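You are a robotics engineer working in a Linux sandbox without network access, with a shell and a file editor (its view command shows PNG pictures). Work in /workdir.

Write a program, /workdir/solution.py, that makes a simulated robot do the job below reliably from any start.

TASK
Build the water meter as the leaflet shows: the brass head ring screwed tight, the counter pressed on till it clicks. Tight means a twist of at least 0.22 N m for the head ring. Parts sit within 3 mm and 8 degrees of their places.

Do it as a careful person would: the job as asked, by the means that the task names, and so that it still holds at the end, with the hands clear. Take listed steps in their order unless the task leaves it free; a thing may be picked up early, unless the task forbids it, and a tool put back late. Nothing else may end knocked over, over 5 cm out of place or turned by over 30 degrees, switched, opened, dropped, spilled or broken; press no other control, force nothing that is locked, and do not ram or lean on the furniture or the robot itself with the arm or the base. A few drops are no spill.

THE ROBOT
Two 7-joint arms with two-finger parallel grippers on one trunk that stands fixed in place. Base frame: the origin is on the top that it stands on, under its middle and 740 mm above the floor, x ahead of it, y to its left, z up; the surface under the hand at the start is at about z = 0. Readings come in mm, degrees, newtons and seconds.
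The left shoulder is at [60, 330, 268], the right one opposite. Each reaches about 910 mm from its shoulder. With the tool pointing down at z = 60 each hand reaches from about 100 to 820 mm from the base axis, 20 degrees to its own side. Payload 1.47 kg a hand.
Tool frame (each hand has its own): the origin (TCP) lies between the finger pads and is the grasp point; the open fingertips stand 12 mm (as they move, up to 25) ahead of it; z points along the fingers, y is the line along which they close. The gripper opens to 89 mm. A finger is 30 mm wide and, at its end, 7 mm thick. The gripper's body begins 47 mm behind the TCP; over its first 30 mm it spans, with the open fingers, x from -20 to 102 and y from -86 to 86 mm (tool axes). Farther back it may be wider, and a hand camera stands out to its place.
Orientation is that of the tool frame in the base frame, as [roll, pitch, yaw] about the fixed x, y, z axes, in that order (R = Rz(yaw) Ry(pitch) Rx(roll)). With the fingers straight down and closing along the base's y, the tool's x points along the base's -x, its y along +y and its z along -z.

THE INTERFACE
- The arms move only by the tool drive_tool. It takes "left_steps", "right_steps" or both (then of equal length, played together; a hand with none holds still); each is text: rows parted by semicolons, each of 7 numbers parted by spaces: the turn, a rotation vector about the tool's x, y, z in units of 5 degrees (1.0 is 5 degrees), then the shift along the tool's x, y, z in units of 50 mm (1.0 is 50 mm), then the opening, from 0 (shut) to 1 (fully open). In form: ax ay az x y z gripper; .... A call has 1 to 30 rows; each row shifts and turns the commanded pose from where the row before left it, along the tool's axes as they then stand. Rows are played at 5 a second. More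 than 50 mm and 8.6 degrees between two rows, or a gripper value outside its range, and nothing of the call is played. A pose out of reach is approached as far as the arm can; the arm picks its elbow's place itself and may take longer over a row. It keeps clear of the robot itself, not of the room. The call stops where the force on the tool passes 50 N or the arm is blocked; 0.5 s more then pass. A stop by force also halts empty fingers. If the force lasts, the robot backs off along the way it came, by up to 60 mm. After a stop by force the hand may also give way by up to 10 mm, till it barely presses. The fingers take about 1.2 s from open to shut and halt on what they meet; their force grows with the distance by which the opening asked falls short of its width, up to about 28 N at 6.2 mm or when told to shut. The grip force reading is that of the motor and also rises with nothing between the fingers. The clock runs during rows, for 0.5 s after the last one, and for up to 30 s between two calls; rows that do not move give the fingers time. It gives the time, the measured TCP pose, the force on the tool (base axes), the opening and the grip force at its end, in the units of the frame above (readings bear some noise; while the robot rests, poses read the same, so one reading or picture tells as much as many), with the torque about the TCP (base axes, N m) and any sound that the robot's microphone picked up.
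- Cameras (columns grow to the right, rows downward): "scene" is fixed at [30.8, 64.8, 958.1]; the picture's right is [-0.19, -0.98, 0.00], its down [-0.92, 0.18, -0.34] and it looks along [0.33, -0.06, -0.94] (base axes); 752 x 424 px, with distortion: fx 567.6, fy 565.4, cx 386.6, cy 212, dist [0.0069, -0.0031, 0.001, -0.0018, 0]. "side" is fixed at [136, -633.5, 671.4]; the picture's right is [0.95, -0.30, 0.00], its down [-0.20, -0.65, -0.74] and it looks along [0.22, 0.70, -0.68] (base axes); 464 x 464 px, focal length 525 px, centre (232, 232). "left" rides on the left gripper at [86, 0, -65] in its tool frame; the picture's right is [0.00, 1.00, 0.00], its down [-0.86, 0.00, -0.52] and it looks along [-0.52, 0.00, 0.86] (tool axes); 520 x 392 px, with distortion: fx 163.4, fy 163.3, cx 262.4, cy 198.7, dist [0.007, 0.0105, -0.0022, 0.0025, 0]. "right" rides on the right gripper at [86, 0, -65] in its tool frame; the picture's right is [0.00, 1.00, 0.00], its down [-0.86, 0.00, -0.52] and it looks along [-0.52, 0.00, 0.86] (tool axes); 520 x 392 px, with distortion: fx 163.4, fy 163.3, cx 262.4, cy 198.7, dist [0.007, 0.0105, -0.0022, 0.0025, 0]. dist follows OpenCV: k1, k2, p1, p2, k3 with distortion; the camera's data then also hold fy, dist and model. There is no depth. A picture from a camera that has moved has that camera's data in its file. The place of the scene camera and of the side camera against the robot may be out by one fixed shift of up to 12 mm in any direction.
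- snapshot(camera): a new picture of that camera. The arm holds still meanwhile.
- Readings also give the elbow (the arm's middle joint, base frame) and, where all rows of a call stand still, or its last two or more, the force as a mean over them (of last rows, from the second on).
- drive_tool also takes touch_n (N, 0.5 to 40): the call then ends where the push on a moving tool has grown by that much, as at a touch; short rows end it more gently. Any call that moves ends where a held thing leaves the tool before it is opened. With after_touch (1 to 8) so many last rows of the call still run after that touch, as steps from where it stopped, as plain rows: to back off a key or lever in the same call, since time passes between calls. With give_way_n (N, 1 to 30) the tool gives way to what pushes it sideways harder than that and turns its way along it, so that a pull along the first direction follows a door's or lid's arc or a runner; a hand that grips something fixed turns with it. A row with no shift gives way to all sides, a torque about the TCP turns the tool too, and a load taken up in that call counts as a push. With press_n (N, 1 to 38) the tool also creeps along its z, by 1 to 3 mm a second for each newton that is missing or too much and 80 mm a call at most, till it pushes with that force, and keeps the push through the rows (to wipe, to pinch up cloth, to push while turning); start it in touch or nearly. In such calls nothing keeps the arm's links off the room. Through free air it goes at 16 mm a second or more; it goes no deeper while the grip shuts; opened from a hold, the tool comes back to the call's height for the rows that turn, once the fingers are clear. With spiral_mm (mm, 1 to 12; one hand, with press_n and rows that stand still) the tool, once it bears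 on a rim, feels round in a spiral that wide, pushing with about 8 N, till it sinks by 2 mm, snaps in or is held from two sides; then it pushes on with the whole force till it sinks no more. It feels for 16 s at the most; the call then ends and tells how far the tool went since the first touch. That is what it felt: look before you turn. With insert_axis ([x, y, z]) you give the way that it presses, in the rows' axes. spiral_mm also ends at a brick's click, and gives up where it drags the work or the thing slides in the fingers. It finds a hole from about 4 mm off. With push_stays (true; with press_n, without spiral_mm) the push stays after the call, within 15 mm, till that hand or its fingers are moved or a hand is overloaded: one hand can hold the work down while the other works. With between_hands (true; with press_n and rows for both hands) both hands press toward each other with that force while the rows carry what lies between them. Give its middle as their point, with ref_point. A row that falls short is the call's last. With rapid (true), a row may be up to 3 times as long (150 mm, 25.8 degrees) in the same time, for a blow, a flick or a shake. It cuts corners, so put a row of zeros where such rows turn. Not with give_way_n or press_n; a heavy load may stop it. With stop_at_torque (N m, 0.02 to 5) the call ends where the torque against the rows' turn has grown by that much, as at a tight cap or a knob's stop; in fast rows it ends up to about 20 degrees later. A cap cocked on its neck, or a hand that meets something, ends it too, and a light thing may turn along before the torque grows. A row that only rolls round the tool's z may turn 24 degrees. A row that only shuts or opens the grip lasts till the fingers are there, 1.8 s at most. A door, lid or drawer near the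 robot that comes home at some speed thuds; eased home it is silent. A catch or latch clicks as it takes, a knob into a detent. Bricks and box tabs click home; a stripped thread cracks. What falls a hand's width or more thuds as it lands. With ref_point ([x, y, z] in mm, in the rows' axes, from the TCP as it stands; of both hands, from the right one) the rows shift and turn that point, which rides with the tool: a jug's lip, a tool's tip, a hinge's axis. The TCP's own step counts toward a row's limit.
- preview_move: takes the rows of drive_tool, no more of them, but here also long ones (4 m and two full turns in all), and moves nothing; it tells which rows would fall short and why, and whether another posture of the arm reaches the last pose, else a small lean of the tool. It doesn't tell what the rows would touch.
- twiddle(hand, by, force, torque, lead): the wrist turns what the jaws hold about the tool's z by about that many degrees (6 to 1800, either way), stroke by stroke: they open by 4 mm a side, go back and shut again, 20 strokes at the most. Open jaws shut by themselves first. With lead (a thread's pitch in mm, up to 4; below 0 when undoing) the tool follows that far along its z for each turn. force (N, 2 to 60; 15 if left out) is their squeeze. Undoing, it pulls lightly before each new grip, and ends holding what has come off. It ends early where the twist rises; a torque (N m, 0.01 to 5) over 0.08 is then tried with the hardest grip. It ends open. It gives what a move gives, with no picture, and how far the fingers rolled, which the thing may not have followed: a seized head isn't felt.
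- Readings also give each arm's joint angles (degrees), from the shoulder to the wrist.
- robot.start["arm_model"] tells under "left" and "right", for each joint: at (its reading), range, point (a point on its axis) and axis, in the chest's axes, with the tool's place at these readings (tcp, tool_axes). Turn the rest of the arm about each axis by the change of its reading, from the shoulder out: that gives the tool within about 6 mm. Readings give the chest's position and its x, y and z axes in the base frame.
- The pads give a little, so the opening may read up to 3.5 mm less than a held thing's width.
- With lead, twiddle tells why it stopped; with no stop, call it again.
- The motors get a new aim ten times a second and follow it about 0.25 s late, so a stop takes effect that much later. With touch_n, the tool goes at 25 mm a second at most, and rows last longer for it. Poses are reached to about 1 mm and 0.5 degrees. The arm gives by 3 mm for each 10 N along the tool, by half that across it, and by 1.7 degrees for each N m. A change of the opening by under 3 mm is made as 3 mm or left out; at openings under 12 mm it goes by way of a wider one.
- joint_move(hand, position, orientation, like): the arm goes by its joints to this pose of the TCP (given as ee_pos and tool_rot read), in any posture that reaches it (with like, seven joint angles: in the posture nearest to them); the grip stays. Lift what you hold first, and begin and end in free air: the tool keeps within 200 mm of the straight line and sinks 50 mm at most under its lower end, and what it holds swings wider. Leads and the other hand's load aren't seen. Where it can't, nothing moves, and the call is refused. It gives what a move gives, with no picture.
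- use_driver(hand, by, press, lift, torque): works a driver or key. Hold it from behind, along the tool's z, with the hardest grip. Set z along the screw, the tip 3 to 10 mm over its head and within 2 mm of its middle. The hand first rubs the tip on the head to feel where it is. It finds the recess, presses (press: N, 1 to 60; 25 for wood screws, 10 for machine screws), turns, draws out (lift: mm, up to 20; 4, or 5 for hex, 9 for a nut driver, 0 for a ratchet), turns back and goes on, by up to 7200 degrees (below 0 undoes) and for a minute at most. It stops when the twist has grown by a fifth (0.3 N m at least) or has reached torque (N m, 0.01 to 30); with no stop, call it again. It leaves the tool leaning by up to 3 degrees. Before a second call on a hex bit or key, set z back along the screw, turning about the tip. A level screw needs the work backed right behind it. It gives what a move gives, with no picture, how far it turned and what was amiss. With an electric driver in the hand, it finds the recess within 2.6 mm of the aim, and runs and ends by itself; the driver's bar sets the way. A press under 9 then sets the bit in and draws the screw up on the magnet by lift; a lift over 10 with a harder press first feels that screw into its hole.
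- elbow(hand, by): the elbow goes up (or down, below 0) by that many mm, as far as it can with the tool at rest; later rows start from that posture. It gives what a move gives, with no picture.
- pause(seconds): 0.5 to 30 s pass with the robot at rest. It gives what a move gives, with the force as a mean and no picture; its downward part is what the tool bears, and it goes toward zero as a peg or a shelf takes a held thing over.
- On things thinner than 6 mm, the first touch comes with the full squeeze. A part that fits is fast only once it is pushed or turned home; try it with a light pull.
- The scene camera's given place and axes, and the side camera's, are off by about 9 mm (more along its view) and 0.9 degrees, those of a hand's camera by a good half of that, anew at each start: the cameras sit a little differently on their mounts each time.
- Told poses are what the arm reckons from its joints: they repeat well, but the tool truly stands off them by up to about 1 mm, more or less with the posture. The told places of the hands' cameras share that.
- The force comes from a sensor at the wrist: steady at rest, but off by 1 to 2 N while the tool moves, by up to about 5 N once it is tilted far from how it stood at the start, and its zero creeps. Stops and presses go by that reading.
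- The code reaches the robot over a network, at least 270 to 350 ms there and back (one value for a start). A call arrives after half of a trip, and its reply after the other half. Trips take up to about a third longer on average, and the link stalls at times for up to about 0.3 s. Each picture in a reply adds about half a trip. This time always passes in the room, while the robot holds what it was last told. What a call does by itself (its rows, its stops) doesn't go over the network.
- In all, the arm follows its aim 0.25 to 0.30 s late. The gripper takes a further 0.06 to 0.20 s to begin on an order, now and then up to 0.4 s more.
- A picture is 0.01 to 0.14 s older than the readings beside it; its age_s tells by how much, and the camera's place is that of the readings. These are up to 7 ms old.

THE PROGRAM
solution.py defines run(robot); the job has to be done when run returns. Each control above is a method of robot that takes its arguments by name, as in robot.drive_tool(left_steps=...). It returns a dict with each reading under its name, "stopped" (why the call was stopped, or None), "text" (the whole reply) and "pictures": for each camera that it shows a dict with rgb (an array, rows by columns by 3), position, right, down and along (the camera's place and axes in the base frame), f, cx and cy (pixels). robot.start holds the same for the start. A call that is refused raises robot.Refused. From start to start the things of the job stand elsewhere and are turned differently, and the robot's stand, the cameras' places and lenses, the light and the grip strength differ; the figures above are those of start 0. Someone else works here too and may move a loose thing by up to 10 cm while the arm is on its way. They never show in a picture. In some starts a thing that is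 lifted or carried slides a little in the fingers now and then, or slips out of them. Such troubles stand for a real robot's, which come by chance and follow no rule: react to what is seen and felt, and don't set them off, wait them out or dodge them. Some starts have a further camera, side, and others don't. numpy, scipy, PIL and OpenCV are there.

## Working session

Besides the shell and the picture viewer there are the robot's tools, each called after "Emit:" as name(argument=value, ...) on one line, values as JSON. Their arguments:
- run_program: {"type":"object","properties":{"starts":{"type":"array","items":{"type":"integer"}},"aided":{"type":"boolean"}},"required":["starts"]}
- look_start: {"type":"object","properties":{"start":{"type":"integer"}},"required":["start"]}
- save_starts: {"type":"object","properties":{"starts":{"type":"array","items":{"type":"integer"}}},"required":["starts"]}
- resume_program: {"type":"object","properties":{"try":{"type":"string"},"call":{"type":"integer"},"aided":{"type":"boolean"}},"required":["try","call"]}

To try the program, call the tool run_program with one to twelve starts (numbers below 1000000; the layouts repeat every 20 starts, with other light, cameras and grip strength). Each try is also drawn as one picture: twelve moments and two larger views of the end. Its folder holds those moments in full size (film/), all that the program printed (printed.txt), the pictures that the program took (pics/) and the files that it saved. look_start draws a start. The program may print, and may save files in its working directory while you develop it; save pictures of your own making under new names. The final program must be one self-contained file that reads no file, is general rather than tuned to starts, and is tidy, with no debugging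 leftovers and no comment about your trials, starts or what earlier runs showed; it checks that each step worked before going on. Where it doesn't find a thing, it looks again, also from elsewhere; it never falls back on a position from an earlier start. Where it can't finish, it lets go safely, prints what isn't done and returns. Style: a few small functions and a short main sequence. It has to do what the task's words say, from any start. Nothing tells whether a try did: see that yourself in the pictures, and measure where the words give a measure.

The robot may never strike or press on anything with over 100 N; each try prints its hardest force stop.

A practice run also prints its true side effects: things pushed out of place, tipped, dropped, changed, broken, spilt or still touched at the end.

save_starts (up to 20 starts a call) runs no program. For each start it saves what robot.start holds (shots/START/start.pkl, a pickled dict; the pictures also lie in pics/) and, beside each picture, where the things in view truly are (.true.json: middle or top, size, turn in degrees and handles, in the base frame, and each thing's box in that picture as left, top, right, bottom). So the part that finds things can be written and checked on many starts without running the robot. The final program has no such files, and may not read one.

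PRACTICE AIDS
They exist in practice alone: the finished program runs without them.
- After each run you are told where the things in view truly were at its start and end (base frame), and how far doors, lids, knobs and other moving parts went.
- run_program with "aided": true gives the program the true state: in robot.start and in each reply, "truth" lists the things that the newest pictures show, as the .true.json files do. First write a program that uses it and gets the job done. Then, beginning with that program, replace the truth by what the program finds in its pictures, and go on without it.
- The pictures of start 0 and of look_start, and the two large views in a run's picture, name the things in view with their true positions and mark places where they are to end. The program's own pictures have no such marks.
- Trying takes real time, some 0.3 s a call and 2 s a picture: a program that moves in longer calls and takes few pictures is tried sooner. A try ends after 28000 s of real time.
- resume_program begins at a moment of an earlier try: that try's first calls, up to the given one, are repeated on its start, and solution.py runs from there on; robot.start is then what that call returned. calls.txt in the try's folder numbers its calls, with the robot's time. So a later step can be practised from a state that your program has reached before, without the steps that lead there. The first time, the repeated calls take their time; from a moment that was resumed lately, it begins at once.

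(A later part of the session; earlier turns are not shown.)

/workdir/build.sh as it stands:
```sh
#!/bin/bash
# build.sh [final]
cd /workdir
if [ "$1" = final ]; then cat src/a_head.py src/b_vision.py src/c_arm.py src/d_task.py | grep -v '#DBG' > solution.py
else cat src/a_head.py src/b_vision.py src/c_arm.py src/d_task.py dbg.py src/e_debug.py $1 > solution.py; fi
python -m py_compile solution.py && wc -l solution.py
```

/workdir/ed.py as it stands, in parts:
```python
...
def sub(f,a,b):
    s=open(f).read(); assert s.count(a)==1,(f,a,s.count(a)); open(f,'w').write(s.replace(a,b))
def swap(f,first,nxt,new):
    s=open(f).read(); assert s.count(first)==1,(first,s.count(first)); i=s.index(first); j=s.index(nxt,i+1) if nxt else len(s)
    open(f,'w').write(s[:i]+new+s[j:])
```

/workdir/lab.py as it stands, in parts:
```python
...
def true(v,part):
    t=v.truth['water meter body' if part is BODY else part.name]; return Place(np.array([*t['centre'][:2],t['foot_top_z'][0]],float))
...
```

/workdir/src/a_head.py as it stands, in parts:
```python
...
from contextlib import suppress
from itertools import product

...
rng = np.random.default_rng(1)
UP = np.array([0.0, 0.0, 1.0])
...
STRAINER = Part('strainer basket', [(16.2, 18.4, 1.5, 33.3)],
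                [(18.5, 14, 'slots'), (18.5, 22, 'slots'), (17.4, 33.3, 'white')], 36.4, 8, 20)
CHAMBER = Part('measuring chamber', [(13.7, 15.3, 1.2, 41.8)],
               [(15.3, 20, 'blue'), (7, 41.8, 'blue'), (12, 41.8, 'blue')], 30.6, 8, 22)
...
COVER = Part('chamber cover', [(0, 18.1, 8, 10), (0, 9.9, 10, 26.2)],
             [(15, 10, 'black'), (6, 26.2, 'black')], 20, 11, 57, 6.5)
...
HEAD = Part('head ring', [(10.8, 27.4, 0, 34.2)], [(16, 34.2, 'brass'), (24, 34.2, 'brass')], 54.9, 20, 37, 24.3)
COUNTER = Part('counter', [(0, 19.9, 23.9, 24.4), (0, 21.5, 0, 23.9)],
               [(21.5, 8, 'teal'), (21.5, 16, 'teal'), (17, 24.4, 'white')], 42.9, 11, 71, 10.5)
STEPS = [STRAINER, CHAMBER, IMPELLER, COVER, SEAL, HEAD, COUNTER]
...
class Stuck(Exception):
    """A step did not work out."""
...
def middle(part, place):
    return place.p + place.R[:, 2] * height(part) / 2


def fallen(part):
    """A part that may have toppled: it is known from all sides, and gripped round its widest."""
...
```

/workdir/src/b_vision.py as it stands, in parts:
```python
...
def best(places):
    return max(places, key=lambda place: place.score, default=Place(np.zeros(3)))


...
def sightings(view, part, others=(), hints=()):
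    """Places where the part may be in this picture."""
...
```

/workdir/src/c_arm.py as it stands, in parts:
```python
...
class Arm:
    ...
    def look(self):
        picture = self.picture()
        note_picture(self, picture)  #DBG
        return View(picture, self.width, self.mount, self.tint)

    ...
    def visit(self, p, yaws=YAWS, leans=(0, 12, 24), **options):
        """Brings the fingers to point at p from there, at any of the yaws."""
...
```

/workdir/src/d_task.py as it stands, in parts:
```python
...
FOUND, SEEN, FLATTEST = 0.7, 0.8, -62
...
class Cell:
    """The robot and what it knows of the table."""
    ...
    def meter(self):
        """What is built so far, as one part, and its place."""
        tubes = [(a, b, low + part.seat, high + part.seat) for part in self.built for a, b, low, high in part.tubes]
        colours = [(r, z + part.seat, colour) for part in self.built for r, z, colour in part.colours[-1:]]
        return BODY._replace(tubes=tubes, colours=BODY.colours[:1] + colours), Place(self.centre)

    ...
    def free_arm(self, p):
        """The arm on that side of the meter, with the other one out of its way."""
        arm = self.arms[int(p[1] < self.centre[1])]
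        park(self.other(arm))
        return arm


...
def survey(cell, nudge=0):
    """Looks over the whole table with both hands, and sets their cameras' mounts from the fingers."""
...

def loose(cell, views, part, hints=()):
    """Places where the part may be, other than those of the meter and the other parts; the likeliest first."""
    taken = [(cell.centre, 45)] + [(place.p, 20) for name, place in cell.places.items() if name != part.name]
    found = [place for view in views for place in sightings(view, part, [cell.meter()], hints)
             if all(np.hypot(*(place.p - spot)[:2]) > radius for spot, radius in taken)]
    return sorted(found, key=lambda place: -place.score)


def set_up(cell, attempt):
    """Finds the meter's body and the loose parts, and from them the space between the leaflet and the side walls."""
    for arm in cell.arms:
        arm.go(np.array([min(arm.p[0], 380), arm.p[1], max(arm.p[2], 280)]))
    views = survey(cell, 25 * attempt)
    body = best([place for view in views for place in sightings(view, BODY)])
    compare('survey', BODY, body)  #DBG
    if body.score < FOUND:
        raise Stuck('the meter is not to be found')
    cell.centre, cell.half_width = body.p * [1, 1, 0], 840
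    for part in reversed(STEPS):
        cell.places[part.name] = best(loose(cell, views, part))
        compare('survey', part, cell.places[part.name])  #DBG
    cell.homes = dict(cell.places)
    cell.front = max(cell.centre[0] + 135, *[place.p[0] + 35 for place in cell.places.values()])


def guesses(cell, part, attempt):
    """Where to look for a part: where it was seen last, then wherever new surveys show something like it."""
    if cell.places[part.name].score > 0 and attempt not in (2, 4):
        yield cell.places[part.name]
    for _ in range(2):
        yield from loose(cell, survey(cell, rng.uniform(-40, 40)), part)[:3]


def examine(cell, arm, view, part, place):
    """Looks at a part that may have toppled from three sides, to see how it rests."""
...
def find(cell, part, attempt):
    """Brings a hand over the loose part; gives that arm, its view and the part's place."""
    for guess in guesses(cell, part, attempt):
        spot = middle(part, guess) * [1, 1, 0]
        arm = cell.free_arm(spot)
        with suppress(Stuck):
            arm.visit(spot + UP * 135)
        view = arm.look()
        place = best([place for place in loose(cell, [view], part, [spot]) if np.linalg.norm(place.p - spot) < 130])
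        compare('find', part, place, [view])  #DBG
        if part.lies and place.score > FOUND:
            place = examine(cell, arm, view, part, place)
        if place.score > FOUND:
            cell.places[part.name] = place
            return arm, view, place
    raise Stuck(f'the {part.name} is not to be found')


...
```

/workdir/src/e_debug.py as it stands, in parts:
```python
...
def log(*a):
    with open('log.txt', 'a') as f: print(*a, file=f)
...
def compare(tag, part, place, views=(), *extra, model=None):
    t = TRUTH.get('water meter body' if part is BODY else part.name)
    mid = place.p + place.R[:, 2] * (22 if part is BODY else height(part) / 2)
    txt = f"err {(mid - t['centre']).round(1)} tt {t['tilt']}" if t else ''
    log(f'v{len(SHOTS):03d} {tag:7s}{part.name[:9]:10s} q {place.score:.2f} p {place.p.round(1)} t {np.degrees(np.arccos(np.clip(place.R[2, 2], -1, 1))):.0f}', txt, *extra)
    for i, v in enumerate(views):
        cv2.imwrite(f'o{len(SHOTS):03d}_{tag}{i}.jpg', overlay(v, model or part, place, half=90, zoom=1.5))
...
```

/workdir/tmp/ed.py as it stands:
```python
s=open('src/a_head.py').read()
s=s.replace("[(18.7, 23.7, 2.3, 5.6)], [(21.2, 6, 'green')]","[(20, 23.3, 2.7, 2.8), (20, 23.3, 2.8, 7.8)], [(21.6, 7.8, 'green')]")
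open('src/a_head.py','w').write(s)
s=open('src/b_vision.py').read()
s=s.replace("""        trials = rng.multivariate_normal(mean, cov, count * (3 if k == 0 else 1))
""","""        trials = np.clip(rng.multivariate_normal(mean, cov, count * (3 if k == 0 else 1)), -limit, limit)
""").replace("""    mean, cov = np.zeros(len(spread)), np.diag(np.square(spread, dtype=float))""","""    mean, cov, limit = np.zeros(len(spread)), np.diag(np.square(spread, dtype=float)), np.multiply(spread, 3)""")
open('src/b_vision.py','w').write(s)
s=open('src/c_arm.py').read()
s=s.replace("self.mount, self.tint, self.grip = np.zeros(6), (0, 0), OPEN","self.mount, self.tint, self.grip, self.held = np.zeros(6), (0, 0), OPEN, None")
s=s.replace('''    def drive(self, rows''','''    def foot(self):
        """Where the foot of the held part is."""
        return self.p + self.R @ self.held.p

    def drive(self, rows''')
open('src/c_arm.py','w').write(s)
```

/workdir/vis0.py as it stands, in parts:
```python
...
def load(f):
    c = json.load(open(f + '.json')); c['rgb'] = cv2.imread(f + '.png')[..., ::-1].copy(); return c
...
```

```bash
cd /workdir && cat dbg.py src/e_debug.py x5.py && cat uj.py && cat ed.py show.sh sm.py res.py x1.py
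```

```text
def overlay(v, part, place, others=(), half=60, zoom=2, gamma=.6):
    E = outline(part, (v.eye - place.p) @ place.R); X = E[:, :3] @ place.R.T + place.p
    X = X[in_sight(v, X, [(part, place), *others])]
    im = (255 * (np.clip(v.rgb, 0, 255) / 255) ** gamma).astype(np.uint8)[..., ::-1].copy()
    cv2.drawContours(im, cv2.findContours(np.uint8(v.free), cv2.RETR_LIST, cv2.CHAIN_APPROX_SIMPLE)[0], -1, (0, 255, 0), 1)
    c = np.clip(v.project(place.p + place.R[:, 2] * height(part) / 2), 0, [1039, 783]).astype(int)
    im = cv2.copyMakeBorder(im, half, half, half, half, 0)[c[1]:c[1] + 2 * half, c[0]:c[0] + 2 * half]
    im = cv2.resize(im, None, fx=zoom, fy=zoom, interpolation=cv2.INTER_CUBIC)
    for u, w in (v.project(X) - c + half + 0.5) * zoom - 0.5: im[int(np.clip(round(w), 0, len(im) - 1)), int(np.clip(round(u), 0, len(im) - 1))] = (255, 0, 255)
    cv2.putText(im, f'{part.name[:6]} {place.score:.1f} {place.p.round().astype(int)}', (2, 12), 0, .4, (0, 255, 255), 1)
    return im
import pickle, time
np.set_printoptions(suppress=True, precision=2, linewidth=200)
TRUTH, SHOTS, CLOCK = {}, [], [0]
def log(*a):
    with open('log.txt', 'a') as f: print(*a, file=f)
def note_reply(arm):
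    r = arm.reply; CLOCK[0] = r.get('clock')
    ex = {k: r[k] for k in ('stopped', 'heard', 'fingers rolled', 'strokes') if r.get(k)}
    if r.get('truth'): note_truth(r)
    if ex: log('   *', r.get('clock'), arm.side, arm.p.round(1), 'w', arm.width, 'F', r[arm.side + '_ft_force'], str(ex).replace('the force on the tool changed by as much as was asked', 'touch').split('; the commanded')[0].replace("{'stopped': ", '')[:200])
def note_truth(reply):
    TRUTH.clear(); TRUTH.update({t['name']: t for t in reply.get('truth', [])})
def note_picture(arm, picture):
    SHOTS.append(dict(pic=picture, w=arm.width, mount=arm.mount, tint=arm.tint, truth=dict(TRUTH), side=arm.side, aim=arm.aim))
    pickle.dump(SHOTS[-1], open(f'v{len(SHOTS):03d}.pkl', 'wb')); SHOTS[-1] = None
def compare(tag, part, place, views=(), *extra, model=None):
    t = TRUTH.get('water meter body' if part is BODY else part.name)
    mid = place.p + place.R[:, 2] * (22 if part is BODY else height(part) / 2)
    txt = f"err {(mid - t['centre']).round(1)} tt {t['tilt']}" if t else ''
    log(f'v{len(SHOTS):03d} {tag:7s}{part.name[:9]:10s} q {place.score:.2f} p {place.p.round(1)} t {np.degrees(np.arccos(np.clip(place.R[2, 2], -1, 1))):.0f}', txt, *extra)
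    for i, v in enumerate(views):
        cv2.imwrite(f'o{len(SHOTS):03d}_{tag}{i}.jpg', overlay(v, model or part, place, half=90, zoom=1.5))
def mark(tag, cell, part):
    log('== mark', tag, part.name, CLOCK[0])
    state = dict(clock=CLOCK[0], front=cell.front, centre=cell.centre, built=len(cell.built), places={k: tuple(v) for k, v in cell.places.items()},
                 arms=[(a.mount, a.tint, a.grip, a.held and tuple(a.held), a.aim) for a in cell.arms], q=[a.q for a in cell.arms])
    pickle.dump(state, open(f'state_{tag}_{[p.name for p in STEPS].index(part.name)}_{CLOCK[0]:.0f}.pkl', 'wb'))
def restore(robot, state):
    cell = Cell(robot); cell.half_width = 840; cell.front, cell.centre = state['front'], state['centre']
    cell.built = ([BODY] + STEPS)[:state['built']]; cell.places = {k: Place(*v) for k, v in state['places'].items()}
    cell.homes = dict(cell.places)
    for a, (mount, tint, grip, held, aim) in zip(cell.arms, state['arms']):
        a.mount, a.tint, a.grip, a.held, a.aim = mount, tint, grip, held and Place(*held), aim
    return cell
def truly(arm, part, tag=''):
    arm.picture(); t = TRUTH.get(part.name)
    log('   true', tag, t and (t['centre'], t['foot_top_z'], t['tilt']), 'tcp', arm.p.round(1), 'w', arm.width, arm.reply[arm.side + '_gripper_force'])
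def go_on(cell):
    going = True
    while going and cell.todo():
        going = persist(cell, build)
    persist(cell, withdraw)
# scene maker: tips each part over, inverts it, and lets the program right it again
real_grips = grips
def tip_over(cell, arm, part, lean_to=-62):
    R = facing(YAWS, lean_to); spot = cell.places[part.name].p * [1, 1, 0] + UP * 3
    mid = arm.held.p + arm.held.R[:, 2] * height(part) / 2
    down = spot + UP * lowest(part, R[0] @ arm.held.R) - R @ arm.held.p * [0, 0, 1] - R @ mid * [1, 1, 0]
    q, _, price = arm.postures(np.stack([down + UP * 67, down], 1), R)
    arm.travel(q, price, floor=down[0, 2] + 59, tilt=100)
    arm.home_in(arm.p - UP * 90, step=4)
    a = arm.R @ arm.held.R[:, 2]
    release(cell, arm, part)
    return np.degrees(np.arctan2(a[1], a[0]))
def run(robot):
    global grips
    cell = Cell(robot); set_up(cell, 0)
    for part in STEPS:
        if part is SEAL: continue
        cell.todo = lambda: [part]; cell.dropped = False
        try:
            grips = lambda part, place: [(lean, -UP * (tip(part.width) + abs(lean) / 8)) for lean in (25, 18)]
            for k in range(3):
                with suppress(Stuck):
                    arm, view, place = find(cell, part, 0); cell.tried.clear()
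                    take(cell, arm, view, part, place); break
                let_go(cell)
            grips = real_grips
            yaw = tip_over(cell, arm, part); log('SCENE', part.name, 'lying', round(yaw))
            arm, view, pl = find(cell, fallen(part), 0)
            if part not in (IMPELLER, COVER) or part is COVER and cell.centre[1] > -18:
                if pl.R[:2, 2] @ [np.cos(np.radians(yaw)), np.sin(np.radians(yaw))] > 0:
                    pl = Place(pl.p + pl.R[:, 2] * height(part), pl.R @ turned([0, 180, 0]), 1)
                global measure
                real_measure, measure = measure, lambda cell, views, part, place: place
                try:
                    cell.tried.clear(); take(cell, arm, view, fallen(part), pl); set_down(cell, arm, fallen(part))
                finally: measure = real_measure
                log('SCENE', part.name, 'inverted', 0)
            cell.dropped = True; cell.tried.clear(); mark('toppled', cell, part)
            for turns in range(3):
                arm, view, place = find(cell, fallen(part), 0)
                if not toppled(place): break
                take(cell, arm, view, fallen(part), place); held = arm.held; set_down(cell, arm, fallen(part))
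                log('SCENE', part.name, 'turned', arm.R @ held.R[:, 2])
        except Stuck as e:
            log('STUCK', e); let_go(cell)
exec(open('off.py').read())
import re
for run in sys.argv[1:]:
    cell=offline(run,'build',0); cell.places={}
    N=len(glob.glob(f'runs/{run}/v*.pkl')); L=open(f'runs/{run}/log.txt').read()
    ns=[int(n) for n in re.findall(r'v(\d+) (?:find|seated)',L)][:14:2]+[int(n) for n in re.findall(r'v(\d+) (?:seated)',L)][:2]
    views=[shot(run,n) for n in ns]; out=[]
    for part in STEPS:
        if part is SEAL: continue
        fp=[]
        for n,v in zip(ns,views):
            for pl in loose(cell,[v],fallen(part)):
                t=v.truth.get(part.name); m=middle(part,pl)
                if not t or np.linalg.norm((m-t['centre'])[:2])>25:
                    near=min(v.truth.values(),key=lambda t:np.linalg.norm((m-t['centre'])[:2])-(50 if 'body' in t['name'] else -200 if 'tray' in t['name'] else 0))
                    fp.append((round(pl.score,2),n,near['name'][-7:],round(np.linalg.norm((m-near['centre'])[:2]))))
        out.append(f'{part.name[-7:]} {sorted(fp)[::-1][:2]}'.replace('np.float64','').replace("'",''))
    print(run,*out,sep='\n   ')
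V,A,T,H='src/b_vision.py','src/c_arm.py','src/d_task.py','src/a_head.py'
def sub(f,a,b):
    s=open(f).read(); assert s.count(a)==1,(f,a,s.count(a)); open(f,'w').write(s.replace(a,b))
def swap(f,first,nxt,new):
    s=open(f).read(); assert s.count(first)==1,(first,s.count(first)); i=s.index(first); j=s.index(nxt,i+1) if nxt else len(s)
    open(f,'w').write(s[:i]+new+s[j:])
#!/bin/bash
# show.sh RUNGLOB [exclude regex]
for d in runs/$1*; do echo "#### $d"; grep -v -E "${2:-survey|mount|mark|free|approach|find|down}" $d/log.txt | sed -E 's/ +/ /g; s/stopped in row [0-9]+ \((left|right) hand\): //; s/ F \[[^]]*\]//' | cut -c1-150; done
import sys,glob,re,collections
mins=collections.defaultdict(list)
for pat in sys.argv[1:]:
  for d in sorted(glob.glob(f'runs/{pat}*'),key=lambda s:int(s.split('start')[1])):
    L=open(d+'/log.txt').read().split('\n'); out=[]; cnt=collections.Counter()
    for i,l in enumerate(L):
        l=re.sub(' +',' ',l)
        m=re.match(r'(v\d+) (find|level|same|meter|seated|ring|counter|survey|caught) ?(\S+).*? q ([\d.-]+)',l)
        if m: mins[m[2],m[3]].append((float(m[4]),d.split('start')[1]+m[1]))
        if l.startswith('STUCK'): out.append(f'L{i+1} '+l[6:])
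        elif 'passed its limit' in l or 'blocked' in l or 'thud' in l or 'crack' in l: out.append(f'L{i+1}'+re.sub(r' F \[.*?\]','',l)[:130])
        elif 'left the tool' in l and not re.search(r'w (7|[0-9]{2})\.',l): out.append(f'L{i+1}'+l.split(' F ')[0]+' LEFT')
        elif 'true level' in l: out.append(f'L{i+1} unhook')
        elif re.match(r'v\d+ tilted',l): out.append(f'L{i+1} '+l[:90])
        for k in ('refused','no route','rise short','it sank','meter2'):
            if k in l: cnt[k]+=1
        if 'fingers rolled' in l: cnt['roll']+=int(float(re.search(r"rolled': ([\d.-]+)",l)[1]))
    print('##',d[5:],dict(cnt)); [print('  ',o) for o in out]
for tag in ('survey','find','level','same','meter','seated'):
    print(tag,' '.join(f"{p[:5]} {min(v)[0]}@{min(v)[1]}" for (t,p),v in mins.items() if t==tag))
# res.py RUN TAG INDEX extra.py  -> builds solution.py with STATE, prints the call to resume from
import sys,glob,pickle,re,subprocess
run,tag,idx,extra=sys.argv[1:5]
f=sorted(glob.glob(f'runs/{run}/state_{tag}_{idx}_*.pkl'))[int(sys.argv[5]) if len(sys.argv)>5 else 0]; st=pickle.load(open(f,'rb'))
open('tmp/extra.py','w').write(f'STATE = pickle.loads({pickle.dumps(st)!r})\n'+open(extra).read())
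subprocess.run(['./build.sh','tmp/extra.py'])
for l in open(f'runs/{run}/calls.txt'):
    if re.search(rf"\b{st['clock']:.1f}\b",l[:40]): print(st['clock'],l[:120].rstrip())
def run(robot):
    cell = restore(robot, STATE)
    if RESURVEY: survey(cell)
    go_on(cell)
```

```bash
cd /workdir && ls runs | tail -40 && ls shots | head -50 && cat lab.py th.py pm.py
```

```text
054_start11
055_start11
056_start0
056_start1
056_start3
056_start4
057_start1
058_start10
058_start12
058_start2
058_start4
058_start6
058_start7
058_start8
058_start9
059_start11
059_start13
059_start14
059_start15
059_start16
059_start17
059_start18
059_start19
060_start20
060_start21
060_start23
060_start25
061_start23
061_start25
062_start25
063_start25
064_start25
065_start25
066_start4
067_start0
067_start7
068_start0
068_start7
069_start2
069_start9
0
1
10
11
12
13
14
15
16
17
18
19
2
3
4
5
6
7
8
9
import pickle,time,sys,glob
exec(''.join(open(f).read() for f in ('src/a_head.py','src/b_vision.py','src/c_arm.py','src/d_task.py','dbg.py')))
from mont import mont
np.set_printoptions(suppress=True,precision=2,linewidth=200)
def shot(run,n):
    d=pickle.load(open(glob.glob(f'runs/{run}*/v{n:03d}.pkl')[0],'rb')); v=View(d['pic'],d['w'],d['mount'],d['tint']); v.truth=d['truth']; return v
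def true(v,part):
    t=v.truth['water meter body' if part is BODY else part.name]; return Place(np.array([*t['centre'][:2],t['foot_top_z'][0]],float))
def bgr(v): return np.uint8(np.clip(v.rgb,0,255))[...,::-1].copy()
def note_reply(a): pass
log=print
exec(open('lab.py').read())
def crop(v,c,half=int(__import__("os").environ.get("H",90)),zoom=162/int(__import__("os").environ.get("H",90)),gamma=.7):
    im=(255*(np.clip(v.rgb,0,255)/255)**gamma).astype(np.uint8)[...,::-1]
    c=np.clip(v.project(np.array(c,float)),0,[1039,783]).astype(int)
    im=cv2.copyMakeBorder(im,half,half,half,half,0)[c[1]:c[1]+2*half,c[0]:c[0]+2*half]
    return cv2.resize(im,None,fx=zoom,fy=zoom,interpolation=cv2.INTER_CUBIC)
ims=[]
for a in sys.argv[1:]:
    if '_' in a: run=a; continue
    n=int(a); v=shot(run,n); b=v.truth.get('water meter body',{'centre':[0,0,0]})['centre']
    c=v.tcp+v.tool@[0,0,35]
    if np.hypot(*(v.tcp-b)[:2])<70: c=[b[0],b[1],68]
    im=crop(v,c); cv2.putText(im,f'{run} {n}',(2,14),0,.5,(0,255,255),1); ims.append(im)
while len(ims)%4: ims.append(ims[0]*0)
cv2.imwrite('tmp/a.png',np.vstack([np.hstack(ims[i:i+4]) for i in range(0,len(ims),4)]))
# pm.py RUN n n n ... : montage of the program's pictures (middle crop)
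import sys,glob,cv2,numpy as np,json
run=sys.argv[1]; ims=[]
for a in sys.argv[2:]:
    f=glob.glob(f'runs/{run}/pics/{int(a):03d}_*.png')[0]; im=cv2.imread(f)[60:300,140:380]
    im=cv2.resize((255*(im/255)**.7).astype(np.uint8),(320,320),interpolation=cv2.INTER_CUBIC)
    j=json.load(open(f[:-4]+'.json')); cv2.putText(im,f"{a} {np.round(j['position']).astype(int)}",(2,14),0,.5,(0,255,255),1); ims.append(im)
while len(ims)%4: ims.append(ims[0]*0)
cv2.imwrite('tmp/a.png',np.vstack([np.hstack(ims[i:i+4]) for i in range(0,len(ims),4)]))
```

```bash
cd /workdir && ls shots/0 shots/0/pics && python - <<'E'
import json,glob,numpy as np
for s in range(20):
    T={}
    for f in glob.glob(f'shots/{s}/pics/*.true.json'):
        d=json.load(open(f)); d=d if isinstance(d,list) else d.get('things',d)
        for t in d: T[t['name']]=t
    print(s,' '.join(f"{n.split()[-1][:5]}({t['centre'][0]:.0f},{t['centre'][1]:.0f})" for n,t in sorted(T.items()) if 'centre' in t))
E
cat off.py
```

```text
shots/0:
pics
start.pkl

shots/0/pics:
000_left.json
000_left.png
000_left.true.json
000_right.json
000_right.png
000_right.true.json
000_scene.json
000_scene.png
000_scene.true.json
000_side.json
000_side.png
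000_side.true.json
0 cover(359,323) count(327,-329) ring(335,-249) impel(259,354) chamb(401,205) tray(362,-283) tray(320,220) ring(150,-196) baske(168,192) body(340,-20) leafl(607,82)
1 cover(411,353) count(377,-123) ring(299,-141) impel(182,406) chamb(290,374) tray(289,-55) tray(270,470) ring(220,9) baske(62,460) body(256,232) leafl(562,254)
2 cover(409,134) count(343,-245) ring(382,-360) impel(91,98) chamb(317,77) tray(313,-318) tray(320,170) ring(271,-258) baske(271,210) body(267,-64) leafl(578,21)
3 cover(393,5) count(294,-438) ring(375,-395) impel(119,46) chamb(340,121) tray(313,-386) tray(325,107) ring(255,-316) baske(279,51) body(353,-117) leafl(615,-216)
4 cover(300,124) count(253,-361) ring(333,-210) impel(-20,202) chamb(275,214) tray(280,-281) tray(245,213) ring(36,-222) baske(181,300) body(267,-13) leafl(513,-85)
5 cover(312,134) count(279,-381) ring(242,-224) impel(227,238) chamb(281,209) tray(241,-313) tray(286,162) ring(161,-328) baske(129,239) body(267,-72) leafl(553,-119)
6 cover(337,213) count(217,-174) ring(321,-209) impel(231,215) chamb(302,303) tray(278,-260) tray(295,206) ring(34,-219) baske(38,195) body(200,-50) leafl(572,12)
7 cover(421,189) count(345,-377) ring(397,-273) impel(135,155) chamb(409,270) tray(323,-285) tray(330,209) ring(238,-233) baske(66,159) body(237,-16) leafl(601,75)
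8 cover(424,144) count(301,-395) ring(365,-311) impel(274,244) chamb(357,264) tray(297,-299) tray(351,245) ring(211,-253) baske(192,197) body(363,-23) leafl(613,59)
9 cover(284,15) count(246,-379) ring(297,-463) impel(173,37) chamb(220,69) tray(210,39) ring(56,-421) baske(81,108) body(262,-160) leafl(515,-164)
10 cover(430,51) count(310,-351) ring(417,-473) impel(266,161) chamb(345,196) tray(346,-391) tray(336,146) ring(162,-324) baske(112,89) body(279,-126) leafl(592,-17)
11 cover(329,180) count(363,-234) ring(385,-365) impel(204,234) chamb(345,324) tray(302,-296) tray(293,238) ring(240,-321) baske(250,194) body(290,9) leafl(579,24)
12 cover(412,52) count(343,-462) ring(388,-381) impel(264,112) chamb(301,28) tray(320,-410) tray(327,82) ring(145,-434) baske(271,190) body(293,-172) leafl(624,-251)
13 cover(318,132) count(307,-323) ring(372,-279) impel(168,189) chamb(239,303) tray(314,-280) tray(259,217) ring(93,-230) baske(218,203) body(288,-10) leafl(551,-18)
14 cover(272,141) count(314,-463) ring(298,-381) impel(230,210) chamb(265,44) tray(296,128) ring(184,-364) baske(49,81) body(283,-121) leafl(565,-145)
15 cover(317,131) count(314,-230) ring(393,-229) impel(282,239) chamb(315,324) tray(320,-260) tray(334,235) ring(144,-231) baske(103,179) body(342,-33) leafl(580,-30)
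16 cover(376,144) count(348,-384) ring(286,-220) impel(221,234) chamb(362,243) tray(262,-314) tray(296,185) ring(199,-326) baske(121,173) body(228,-64) leafl(567,-123)
17 cover(440,277) count(291,-291) ring(370,-233) impel(106,216) chamb(312,249) tray(312,-254) tray(320,220) ring(280,-188) baske(251,149) body(368,8) leafl(606,-62)
18 cover(385,39) count(301,-353) ring(302,-278) impel(222,172) chamb(314,240) tray(266,-334) tray(294,197) ring(211,-286) baske(94,116) body(193,-70) leafl(540,-15)
19 cover(285,139) count(337,-367) ring(284,-301) impel(178,231) chamb(359,215) tray(311,-281) tray(236,217) ring(76,-188) baske(164,310) body(326,-20) leafl(570,-123)
exec(open('lab.py').read())
exec(open('src/e_debug.py').read().split('def restore')[1].split('def truly')[0].join(['def restore','']))
class Fake:
    class Refused(Exception): pass
    def __init__(s,n): s.start=pickle.load(open(f'shots/{n%20}/start.pkl','rb'))
def offline(run,tag,idx,nth=0):
    st=pickle.load(open(sorted(glob.glob(f'runs/{run}/state_{tag}_{idx}_*.pkl'))[nth],'rb'))
    cell=restore(Fake(int(run.split('start')[1])),st)
    for i,a in enumerate(cell.arms):
        a.p,a.R=a.aim; a.width=a.grip
        a.q=st['q'][i] if 'q' in st else a.postures(a.p[None,None],a.R[None])[0][0]
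    return cell
```

View /workdir/start0/pics/000_scene.png

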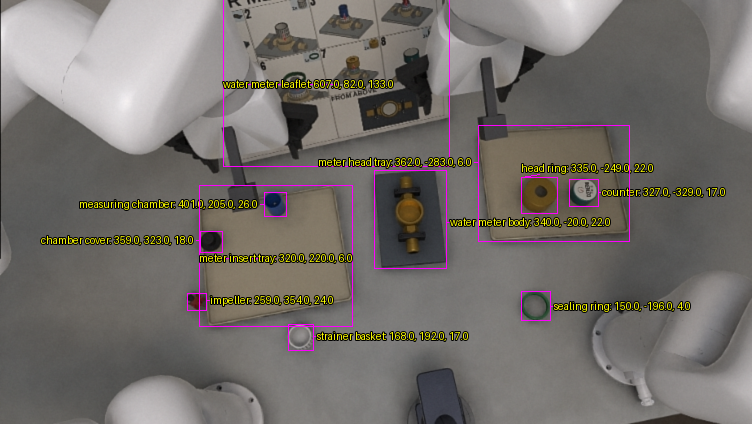

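```bash
cd /workdir && mkdir -p tmp/src_bak4 && cp src/* tmp/src_bak4/ && cat > e1.py <<'E'
from ed import *
swap(T,'def loose(','def set_up(','''def loose(cell, views, part, hints=()):
    """Places where the part may be, other than those of the robot, the meter and the other parts; the likeliest first."""
    taken = [(cell.centre, 45), (np.zeros(3), 55), *[(arm.chain.points[0], 55) for arm in cell.arms]]
    taken += [(place.p, 25) for name, place in cell.places.items() if name != part.name]
    found = [place for view in views for place in sightings(view, part, [cell.meter()], hints)]
    for place in sorted(found, key=lambda place: -place.score):
        if all(np.hypot(*(middle(part, place) - spot)[:2]) > radius for spot, radius in taken):
            taken.append((middle(part, place), 25))
            yield place


''')
sub(T,"yield from loose(cell, survey(cell, rng.uniform(-40, 40)), part)[:3]","yield from islice(loose(cell, survey(cell, rng.uniform(-40, 40)), part), 3)")
sub(H,"from itertools import product","from itertools import islice, product")
E
python e1.py && cat > x6.py <<'E'
# how do look-alikes score when they are examined?
def run(robot):
    cell = Cell(robot); set_up(cell, 0)
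    views = survey(cell, 20)
    for part in (COVER, STRAINER, CHAMBER, HEAD, COUNTER):
        shape = fallen(part); cell.places['true'] = cell.places[part.name]
        cands = [('survey', p, None) for p in islice(loose(cell, views, shape), 2)]
        spot = cell.centre + [-30, 70 if STEPS.index(part) < 4 else -70, 0]
        arm = cell.free_arm(spot); arm.visit(spot + UP * 135); view = arm.look()
        cands += [('near', p, view) for p in islice((p for p in loose(cell, [view], shape, [spot]) if np.linalg.norm(p.p - spot) < 130), 2)]
        for tag, place, view in cands:
            spot = middle(shape, place) * [1, 1, 0]; s0 = place.score
            if s0 < 0.6: log('FP', part.name, tag, 'low', round(s0, 2)); continue
            if view is None:
                arm = cell.free_arm(spot)
                with suppress(Stuck): arm.visit(spot + UP * 135)
                view = arm.look()
                place = best([p for p in loose(cell, [view], shape, [spot]) if np.linalg.norm(p.p - spot) < 130])
            s1 = place.score
            if s1 > 0.6:
                arm = cell.free_arm(spot); place = examine(cell, arm, view, shape, place)
            log('FP', part.name, tag, spot.round(), 'from meter', (middle(shape, place) - cell.centre).round(), np.round([s0, s1, place.score], 2))
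E
./build.sh x6.py
```

```text
1247 solution.py
```

Emit:
run_program(starts=[0,6,13], aided=true)

```text
start 0: the program ran to its end; ended at 532 s after 197 calls; force stops 0; side effects: none; picture: runs/070_start0/film.png
truly, at the start (base frame, mm): water meter body middle [340.0, -20.0, 22.0], turned -6.0 degrees; strainer basket middle [168.0, 192.0, 17.0], turned -122.0 degrees; measuring chamber middle [401.0, 205.0, 26.0], turned 39.0 degrees; impeller middle [259.0, 354.0, 24.0], turned 165.0 degrees; chamber cover middle [359.0, 323.0, 18.0], turned 143.0 degrees; sealing ring middle [150.0, -196.0, 4.0], turned -16.0 degrees; head ring middle [335.0, -249.0, 22.0], turned -118.0 degrees; counter middle [327.0, -329.0, 17.0], turned 171.0 degrees; meter insert tray middle [320.0, 220.0, 6.0], turned -90.0 degrees; water meter leaflet middle [607.0, 82.0, 133.0], turned -87.0 degrees; meter head tray middle [362.0, -283.0, 6.0], turned -97.0 degrees
truly, at the end (base frame, mm): water meter body middle [340.0, -20.0, 22.0], turned -6.0 degrees; strainer basket middle [168.0, 192.0, 17.0], turned -122.0 degrees; measuring chamber middle [401.0, 205.0, 26.0], turned 39.0 degrees; impeller middle [259.0, 354.0, 24.0], turned 165.0 degrees; chamber cover middle [359.0, 323.0, 18.0], turned 143.0 degrees; sealing ring middle [150.0, -196.0, 4.0], turned -16.0 degrees; head ring middle [335.0, -249.0, 22.0], turned -118.0 degrees; counter middle [327.0, -329.0, 17.0], turned 171.0 degrees; meter head tray middle [362.0, -283.0, 6.0], turned -97.0 degrees; water meter leaflet middle [607.0, 82.0, 133.0], turned -87.0 degrees; meter insert tray middle [320.0, 220.0, 6.0], turned -90.0 degrees

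start 6: the program ran to its end; ended at 456 s after 163 calls; force stops 0; side effects: none; picture: runs/070_start6/film.png
truly, at the start (base frame, mm): water meter body middle [200.0, -50.0, 22.0], turned -172.0 degrees; strainer basket middle [38.0, 195.0, 17.0], turned -140.0 degrees; measuring chamber middle [302.0, 303.0, 26.0], turned 110.0 degrees; impeller middle [231.0, 215.0, 29.0], turned 13.0 degrees; chamber cover middle [337.0, 213.0, 18.0], turned -166.0 degrees; sealing ring middle [34.0, -219.0, 4.0], turned -31.0 degrees; head ring middle [321.0, -209.0, 22.0], turned -88.0 degrees; counter middle [217.0, -174.0, 17.0], turned 136.0 degrees; water meter leaflet middle [572.0, 12.0, 133.0], turned -89.0 degrees; meter insert tray middle [295.0, 206.0, 6.0], turned -83.0 degrees; meter head tray middle [278.0, -260.0, 6.0], turned -88.0 degrees
truly, at the end (base frame, mm): water meter body middle [200.0, -50.0, 22.0], turned -172.0 degrees; strainer basket middle [38.0, 195.0, 17.0], turned -140.0 degrees; measuring chamber middle [302.0, 303.0, 26.0], turned 110.0 degrees; impeller middle [231.0, 215.0, 29.0], turned 13.0 degrees; chamber cover middle [337.0, 213.0, 18.0], turned -166.0 degrees; sealing ring middle [34.0, -219.0, 4.0], turned -31.0 degrees; head ring middle [321.0, -209.0, 22.0], turned -88.0 degrees; counter middle [217.0, -174.0, 17.0], turned 136.0 degrees; meter head tray middle [278.0, -260.0, 6.0], turned -88.0 degrees; meter insert tray middle [295.0, 206.0, 6.0], turned -83.0 degrees; water meter leaflet middle [572.0, 12.0, 133.0], turned -89.0 degrees

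start 13: the program ran to its end; ended at 563 s after 210 calls; force stops 0; side effects: none; picture: runs/070_start13/film.png
truly, at the start (base frame, mm): water meter body middle [288.0, -10.0, 22.0], turned -172.0 degrees; strainer basket middle [218.0, 203.0, 22.0], turned 90.0 degrees; measuring chamber middle [239.0, 303.0, 26.0], turned 99.0 degrees; impeller middle [168.0, 189.0, 29.0], turned -26.0 degrees; chamber cover middle [318.0, 132.0, 18.0], turned -139.0 degrees; sealing ring middle [93.0, -230.0, 4.0], turned 150.0 degrees; head ring middle [372.0, -279.0, 22.0], turned 84.0 degrees; counter middle [307.0, -323.0, 17.0], turned -86.0 degrees; meter insert tray middle [259.0, 217.0, 6.0], turned -93.0 degrees; water meter leaflet middle [551.0, -18.0, 133.0], turned -91.0 degrees; meter head tray middle [314.0, -280.0, 6.0], turned -86.0 degrees
truly, at the end (base frame, mm): water meter body middle [288.0, -10.0, 22.0], turned -172.0 degrees; strainer basket middle [218.0, 203.0, 22.0], turned 90.0 degrees; measuring chamber middle [239.0, 303.0, 26.0], turned 99.0 degrees; impeller middle [168.0, 189.0, 29.0], turned -26.0 degrees; chamber cover middle [318.0, 132.0, 18.0], turned -139.0 degrees; sealing ring middle [93.0, -230.0, 4.0], turned 150.0 degrees; head ring middle [372.0, -279.0, 22.0], turned 84.0 degrees; counter middle [307.0, -323.0, 17.0], turned -86.0 degrees; water meter leaflet middle [551.0, -18.0, 133.0], turned -91.0 degrees; meter insert tray middle [259.0, 217.0, 6.0], turned -93.0 degrees; meter head tray middle [314.0, -280.0, 6.0], turned -86.0 degrees
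```

```bash
cd /workdir && grep -h -E "^FP|STUCK" runs/070_*/log.txt
```

```text
FP chamber cover survey [-65. -36.   0.] from meter [-382.  105.   12.] [1.4  0.77 0.41]
FP chamber cover survey [-100. -560.    0.] from meter [-425. -547.   23.] [1.36 0.11 0.11]
FP chamber cover near [389. -16.   0.] from meter [43. 10. 20.] [0.92 0.92 0.47]
FP chamber cover near low 0.22
FP strainer basket survey [ 331. -361.    0.] from meter [ -72. -357.   18.] [1.29 0.42 0.42]
FP strainer basket survey [ -16. -313.    0.] from meter [-354. -293.   19.] [1.26 0.71 0.52]
FP strainer basket near low 0.35
FP measuring chamber survey [411. 177.   0.] from meter [-338.   21.   21.] [1.28 0.   0.  ]
FP measuring chamber survey low 0.48
FP measuring chamber near low 0.42
FP measuring chamber near low 0.4
FP head ring survey [296. -47.   0.] from meter [68.  2. 34.] [0.85 0.39 0.39]
FP head ring survey [275.   0.   0.] from meter [-70.  31.  35.] [0.82 0.54 0.54]
FP head ring near low 0.32
FP head ring near low 0.25
FP counter survey [355.  21.   0.] from meter [11. 44. 22.] [0.63 0.47 0.47]
FP counter survey low 0.42
FP counter near [309. -83.   0.] from meter [-28. -60.  32.] [0.64 0.64 0.25]
FP counter near low 0.55
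FP chamber cover survey [ 477. -165.    0.] from meter [ 202. -149.   23.] [1.44 1.17 1.24]
FP chamber cover survey [-94. -30.   0.] from meter [-369.  -12.   18.] [1.43 0.26 0.26]
FP chamber cover near [336. -15.   0.] from meter [46. -4. 24.] [1.1  1.1  0.47]
FP chamber cover near low 0.2
FP strainer basket survey [ 305. -353.    0.] from meter [-288.   10.   17.] [1.23 0.   0.  ]
FP strainer basket survey [ -26. -617.    0.] from meter [-316. -594.   17.] [1.1  0.08 0.08]
FP strainer basket near low 0.49
FP measuring chamber survey [229. 284.   0.] from meter [-288.   10.   21.] [1.05 0.   0.  ]
FP measuring chamber survey low 0.52
FP measuring chamber near low 0.33
FP measuring chamber near low 0.32
FP head ring survey [241.  -0.   0.] from meter [80.  4. 31.] [0.76 0.43 0.43]
FP head ring survey [335. -29.   0.] from meter [38. -9. 27.] [0.76 0.64 0.33]
FP head ring near [336.   1.   0.] from meter [38. 21. 24.] [0.86 0.86 0.39]
FP head ring near low 0.55
FP counter survey [535.  99.   0.] from meter [193.  48.  22.] [0.63 0.92 0.53]
FP counter survey low 0.45
FP counter near low 0.45
FP chamber cover survey [ 514. -136.    0.] from meter [310. -89.  17.] [1.56 0.   0.  ]
FP chamber cover survey [-76.   1.   0.] from meter [-265.   57.   12.] [1.49 0.11 0.11]
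FP chamber cover near low 0.16
FP strainer basket survey [ -42. -683.    0.] from meter [-253. -643.   25.] [1.25 0.08 0.08]
FP strainer basket survey [  63. -239.    0.] from meter [ -75. -293.   17.] [0.99 0.91 0.51]
FP strainer basket near low 0.18
FP measuring chamber survey low 0.5
FP measuring chamber survey low 0.49
FP measuring chamber near low 0.37
FP measuring chamber near low 0.28
FP head ring survey [242. -70.   0.] from meter [-70. -18.  26.] [0.85 0.35 0.35]
FP head ring survey [ 178. -124.    0.] from meter [36. 24. 20.] [0.69 0.67 0.36]
FP head ring near [250. -24.   0.] from meter [40. 29. 24.] [0.73 0.73 0.33]
FP head ring near low 0.56
FP counter survey low 0.46
FP counter survey low 0.44
FP counter near low 0.45
FP counter near low 0.35
```

```bash
cd /workdir && grep -n -B3 "FP chamber cover survey \[ 477" runs/070_start13/log.txt; ls runs/070_start13/o*rests* | head -8; python - <<'E'
import cv2,glob,numpy as np
f=sorted(glob.glob('runs/070_start13/o*rests*'))[:4]
cv2.imwrite('tmp/a.png',np.hstack([cv2.imread(x) for x in f]))
E
```

```text
11-mount left [ 0.9  -2.18  5.69 -0.29  0.08 -0.16] [ 0.1  -0.08]
12-mount right [ 0.89  2.41  5.64 -0.12  0.16 -0.52] [ 0.04 -0.01]
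13-v003 rests  chamber c  q 1.24 p [ 489.3 -172.4   23.7] t 94 err [ 171.7 -291.3    4.8] tt 0 2 [ 0.03  1.   -0.07]
14:FP chamber cover survey [ 477. -165.    0.] from meter [ 202. -149.   23.] [1.44 1.17 1.24]
runs/070_start13/o003_rests0.jpg
runs/070_start13/o003_rests1.jpg
runs/070_start13/o007_rests0.jpg
runs/070_start13/o007_rests1.jpg
runs/070_start13/o007_rests2.jpg
runs/070_start13/o007_rests3.jpg
runs/070_start13/o018_rests0.jpg
runs/070_start13/o018_rests1.jpg
```

View /workdir/tmp/a.png

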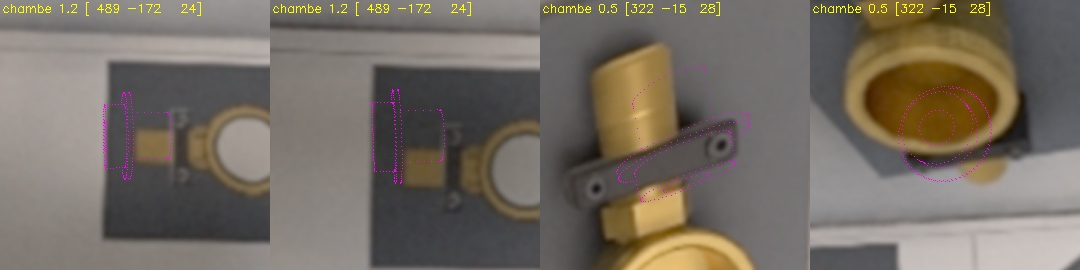

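```bash
cd /workdir && cat > e1.py <<'E'
from ed import *
swap(T,'def loose(','def set_up(','''def loose(cell, views, part, hints=()):
    """Places where the part may be, other than those of the robot, the meter and the other parts; the likeliest first."""
    taken = [(cell.centre, 45), (np.zeros(3), 55), *[(arm.chain.points[0], 55) for arm in cell.arms]]
    taken += [(place.p, 25) for name, place in cell.places.items() if name != part.name]
    found = [place for view in views for place in sightings(view, part, [cell.meter()], hints)
             if place.p[0] < cell.front + 30 or not part.lies]
    for place in sorted(found, key=lambda place: -place.score):
        if all(np.hypot(*(middle(part, place) - spot)[:2]) > radius for spot, radius in taken):
            taken.append((middle(part, place), 25))
            yield place


''')
sub(T,"yield from islice(loose(cell, survey(cell, rng.uniform(-40, 40)), part), 3)","yield from islice(loose(cell, survey(cell, rng.uniform(-40, 40)), part), 6 if part.lies else 3)")
swap(T,"        place = best([place for place in loose(cell, [view], part, [spot]) if","    raise Stuck(f'the {part.name} is not to be found')","""        for place in loose(cell, [view], part, [spot]):
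            if place.score > 0.4: compare('find', part, place, [view])  #DBG
            if place.score > FOUND and np.linalg.norm(place.p - spot) < 130:
                place = examine(cell, arm, view, part, place) if part.lies else place
                if place.score > FOUND:
                    cell.places[part.name], cell.front = place, max(cell.front, place.p[0] + 35)
                    return arm, view, place
""")
E
python e1.py && ./build.sh x5.py
```

```text
1271 solution.py
```

Emit:
run_program(starts=[2,9,16], aided=true)

```text
start 2: the program ran to its end; ended at 1853 s after 1087 calls; force stops 0; side effects: none; picture: runs/071_start2/film.png
truly, at the start (base frame, mm): water meter body middle [267.0, -64.0, 22.0], turned 94.0 degrees; strainer basket middle [271.0, 210.0, 22.0], turned 70.0 degrees; measuring chamber middle [317.0, 77.0, 26.0], turned -71.0 degrees; impeller middle [91.0, 98.0, 24.0], turned 140.0 degrees; chamber cover middle [409.0, 134.0, 18.0], turned -121.0 degrees; sealing ring middle [271.0, -258.0, 9.0], turned -96.0 degrees; head ring middle [382.0, -360.0, 22.0], turned -116.0 degrees; counter middle [343.0, -245.0, 17.0], turned -22.0 degrees; water meter leaflet middle [578.0, 21.0, 133.0], turned -85.0 degrees; meter insert tray middle [320.0, 170.0, 6.0], turned -90.0 degrees; meter head tray middle [313.0, -318.0, 6.0], turned -96.0 degrees
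truly, at the end (base frame, mm): water meter body middle [267.0, -64.0, 22.0], turned 94.0 degrees; strainer basket middle [272.0, 208.0, 22.0], turned 108.0 degrees; measuring chamber middle [320.0, 74.0, 26.0], turned 101.0 degrees; impeller middle [93.0, 98.0, 12.0], turned -110.0 degrees; chamber cover middle [396.0, 142.0, 18.0], turned -155.0 degrees; sealing ring middle [272.0, -258.0, 9.0], turned -96.0 degrees; head ring middle [375.0, -358.0, 22.0], turned 1.0 degrees; counter middle [344.0, -241.0, 17.0], turned -18.0 degrees; meter head tray middle [314.0, -318.0, 6.0], turned -96.0 degrees; water meter leaflet middle [578.0, 21.0, 133.0], turned -85.0 degrees; meter insert tray middle [321.0, 171.0, 6.0], turned -90.0 degrees

start 9: the program crashed; ended at 1012 s after 570 calls; force stops 0; side effects: none; picture: runs/071_start9/film.png
truly, at the start (base frame, mm): water meter body middle [262.0, -160.0, 22.0], turned -179.0 degrees; strainer basket middle [81.0, 108.0, 17.0], turned 79.0 degrees; measuring chamber middle [220.0, 69.0, 26.0], turned 15.0 degrees; impeller middle [173.0, 37.0, 29.0], turned 81.0 degrees; chamber cover middle [284.0, 15.0, 18.0], turned -132.0 degrees; sealing ring middle [56.0, -421.0, 4.0], turned 45.0 degrees; head ring middle [297.0, -463.0, 22.0], turned 103.0 degrees; counter middle [246.0, -379.0, 17.0], turned -112.0 degrees; water meter leaflet middle [515.0, -164.0, 133.0], turned -89.0 degrees; meter insert tray middle [210.0, 39.0, 6.0], turned -90.0 degrees
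truly, at the end (base frame, mm): water meter body middle [262.0, -160.0, 22.0], turned -179.0 degrees; strainer basket middle [141.0, 102.0, 22.0], turned -132.0 degrees; measuring chamber middle [189.0, -45.0, 26.0], turned -120.0 degrees; impeller middle [172.0, 39.0, 16.0], turned -43.0 degrees; chamber cover middle [284.0, 15.0, 18.0], turned -132.0 degrees; sealing ring middle [56.0, -421.0, 4.0], turned 45.0 degrees; head ring middle [297.0, -463.0, 22.0], turned 103.0 degrees; counter middle [246.0, -379.0, 17.0], turned -112.0 degrees; meter insert tray middle [210.0, 38.0, 6.0], turned -90.0 degrees; meter head tray middle [237.0, -449.0, 6.0], turned -95.0 degrees; water meter leaflet middle [515.0, -164.0, 133.0], turned -89.0 degrees
Traceback (most recent call last):
  File "solution.py", line 1268, in run
    take(cell, arm, view, fallen(part), place); held = arm.held; set_down(cell, arm, fallen(part))
    ~~~~^^^^^^^^^^^^^^^^^^^^^^^^^^^^^^^^^^^^^^
  File "solution.py", line 876, in take
    R, offset = approach(cell, arm, view, part, place)
                ~~~~~~~~^^^^^^^^^^^^^^^^^^^^^^^^^^^^^^
  File "solution.py", line 853, in approach
    log('approach', arm.side, 'tried', len(options), 'trouble', trouble.min().round(), trouble.max().round(), 'price', price[chosen].round(), R[chosen][:, 2], offsets[chosen], 'room', arm.room(arm.q[None]), arm.q.round(), cdist(arm.q[None] * JOINT_WEIGHT, onward * JOINT_WEIGHT).min().round())  #DBG
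                                                                                                                                                                                                                              ~~~~~~~~~~~~~~~~~~~~~~~~~~~~~~~~~~~~~~~~~~~~~~~~~~~~~~~~~~~~^^
ValueError: zero-size array to reduction operation minimum which has no identity

start 16: the program ran to its end; ended at 2163 s after 1240 calls; force stops 0; side effects: none; picture: runs/071_start16/film.png
truly, at the start (base frame, mm): water meter body middle [228.0, -64.0, 22.0], turned -80.0 degrees; strainer basket middle [121.0, 173.0, 17.0], turned -99.0 degrees; measuring chamber middle [362.0, 243.0, 26.0], turned -165.0 degrees; impeller middle [221.0, 234.0, 29.0], turned -159.0 degrees; chamber cover middle [376.0, 144.0, 18.0], turned -83.0 degrees; sealing ring middle [199.0, -326.0, 9.0], turned -55.0 degrees; head ring middle [286.0, -220.0, 22.0], turned 92.0 degrees; counter middle [348.0, -384.0, 17.0], turned 50.0 degrees; water meter leaflet middle [567.0, -123.0, 133.0], turned -93.0 degrees; meter insert tray middle [296.0, 185.0, 6.0], turned -79.0 degrees; meter head tray middle [262.0, -314.0, 6.0], turned -81.0 degrees
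truly, at the end (base frame, mm): water meter body middle [228.0, -64.0, 22.0], turned -80.0 degrees; strainer basket middle [135.0, 167.0, 17.0], turned 156.0 degrees; measuring chamber middle [355.0, 261.0, 26.0], turned -33.0 degrees; impeller middle [224.0, 234.0, 16.0], turned 6.0 degrees; chamber cover middle [370.0, 139.0, 18.0], turned -52.0 degrees; sealing ring middle [194.0, -323.0, 9.0], turned -56.0 degrees; head ring middle [289.0, -221.0, 22.0], turned 68.0 degrees; counter middle [344.0, -385.0, 17.0], turned 160.0 degrees; meter head tray middle [258.0, -313.0, 6.0], turned -83.0 degrees; water meter leaflet middle [567.0, -123.0, 133.0], turned -93.0 degrees; solenoid valve leaflet middle [314.0, -340.0, -227.0], turned -90.0 degrees; meter insert tray middle [297.0, 185.0, 6.0], turned -79.0 degrees
```

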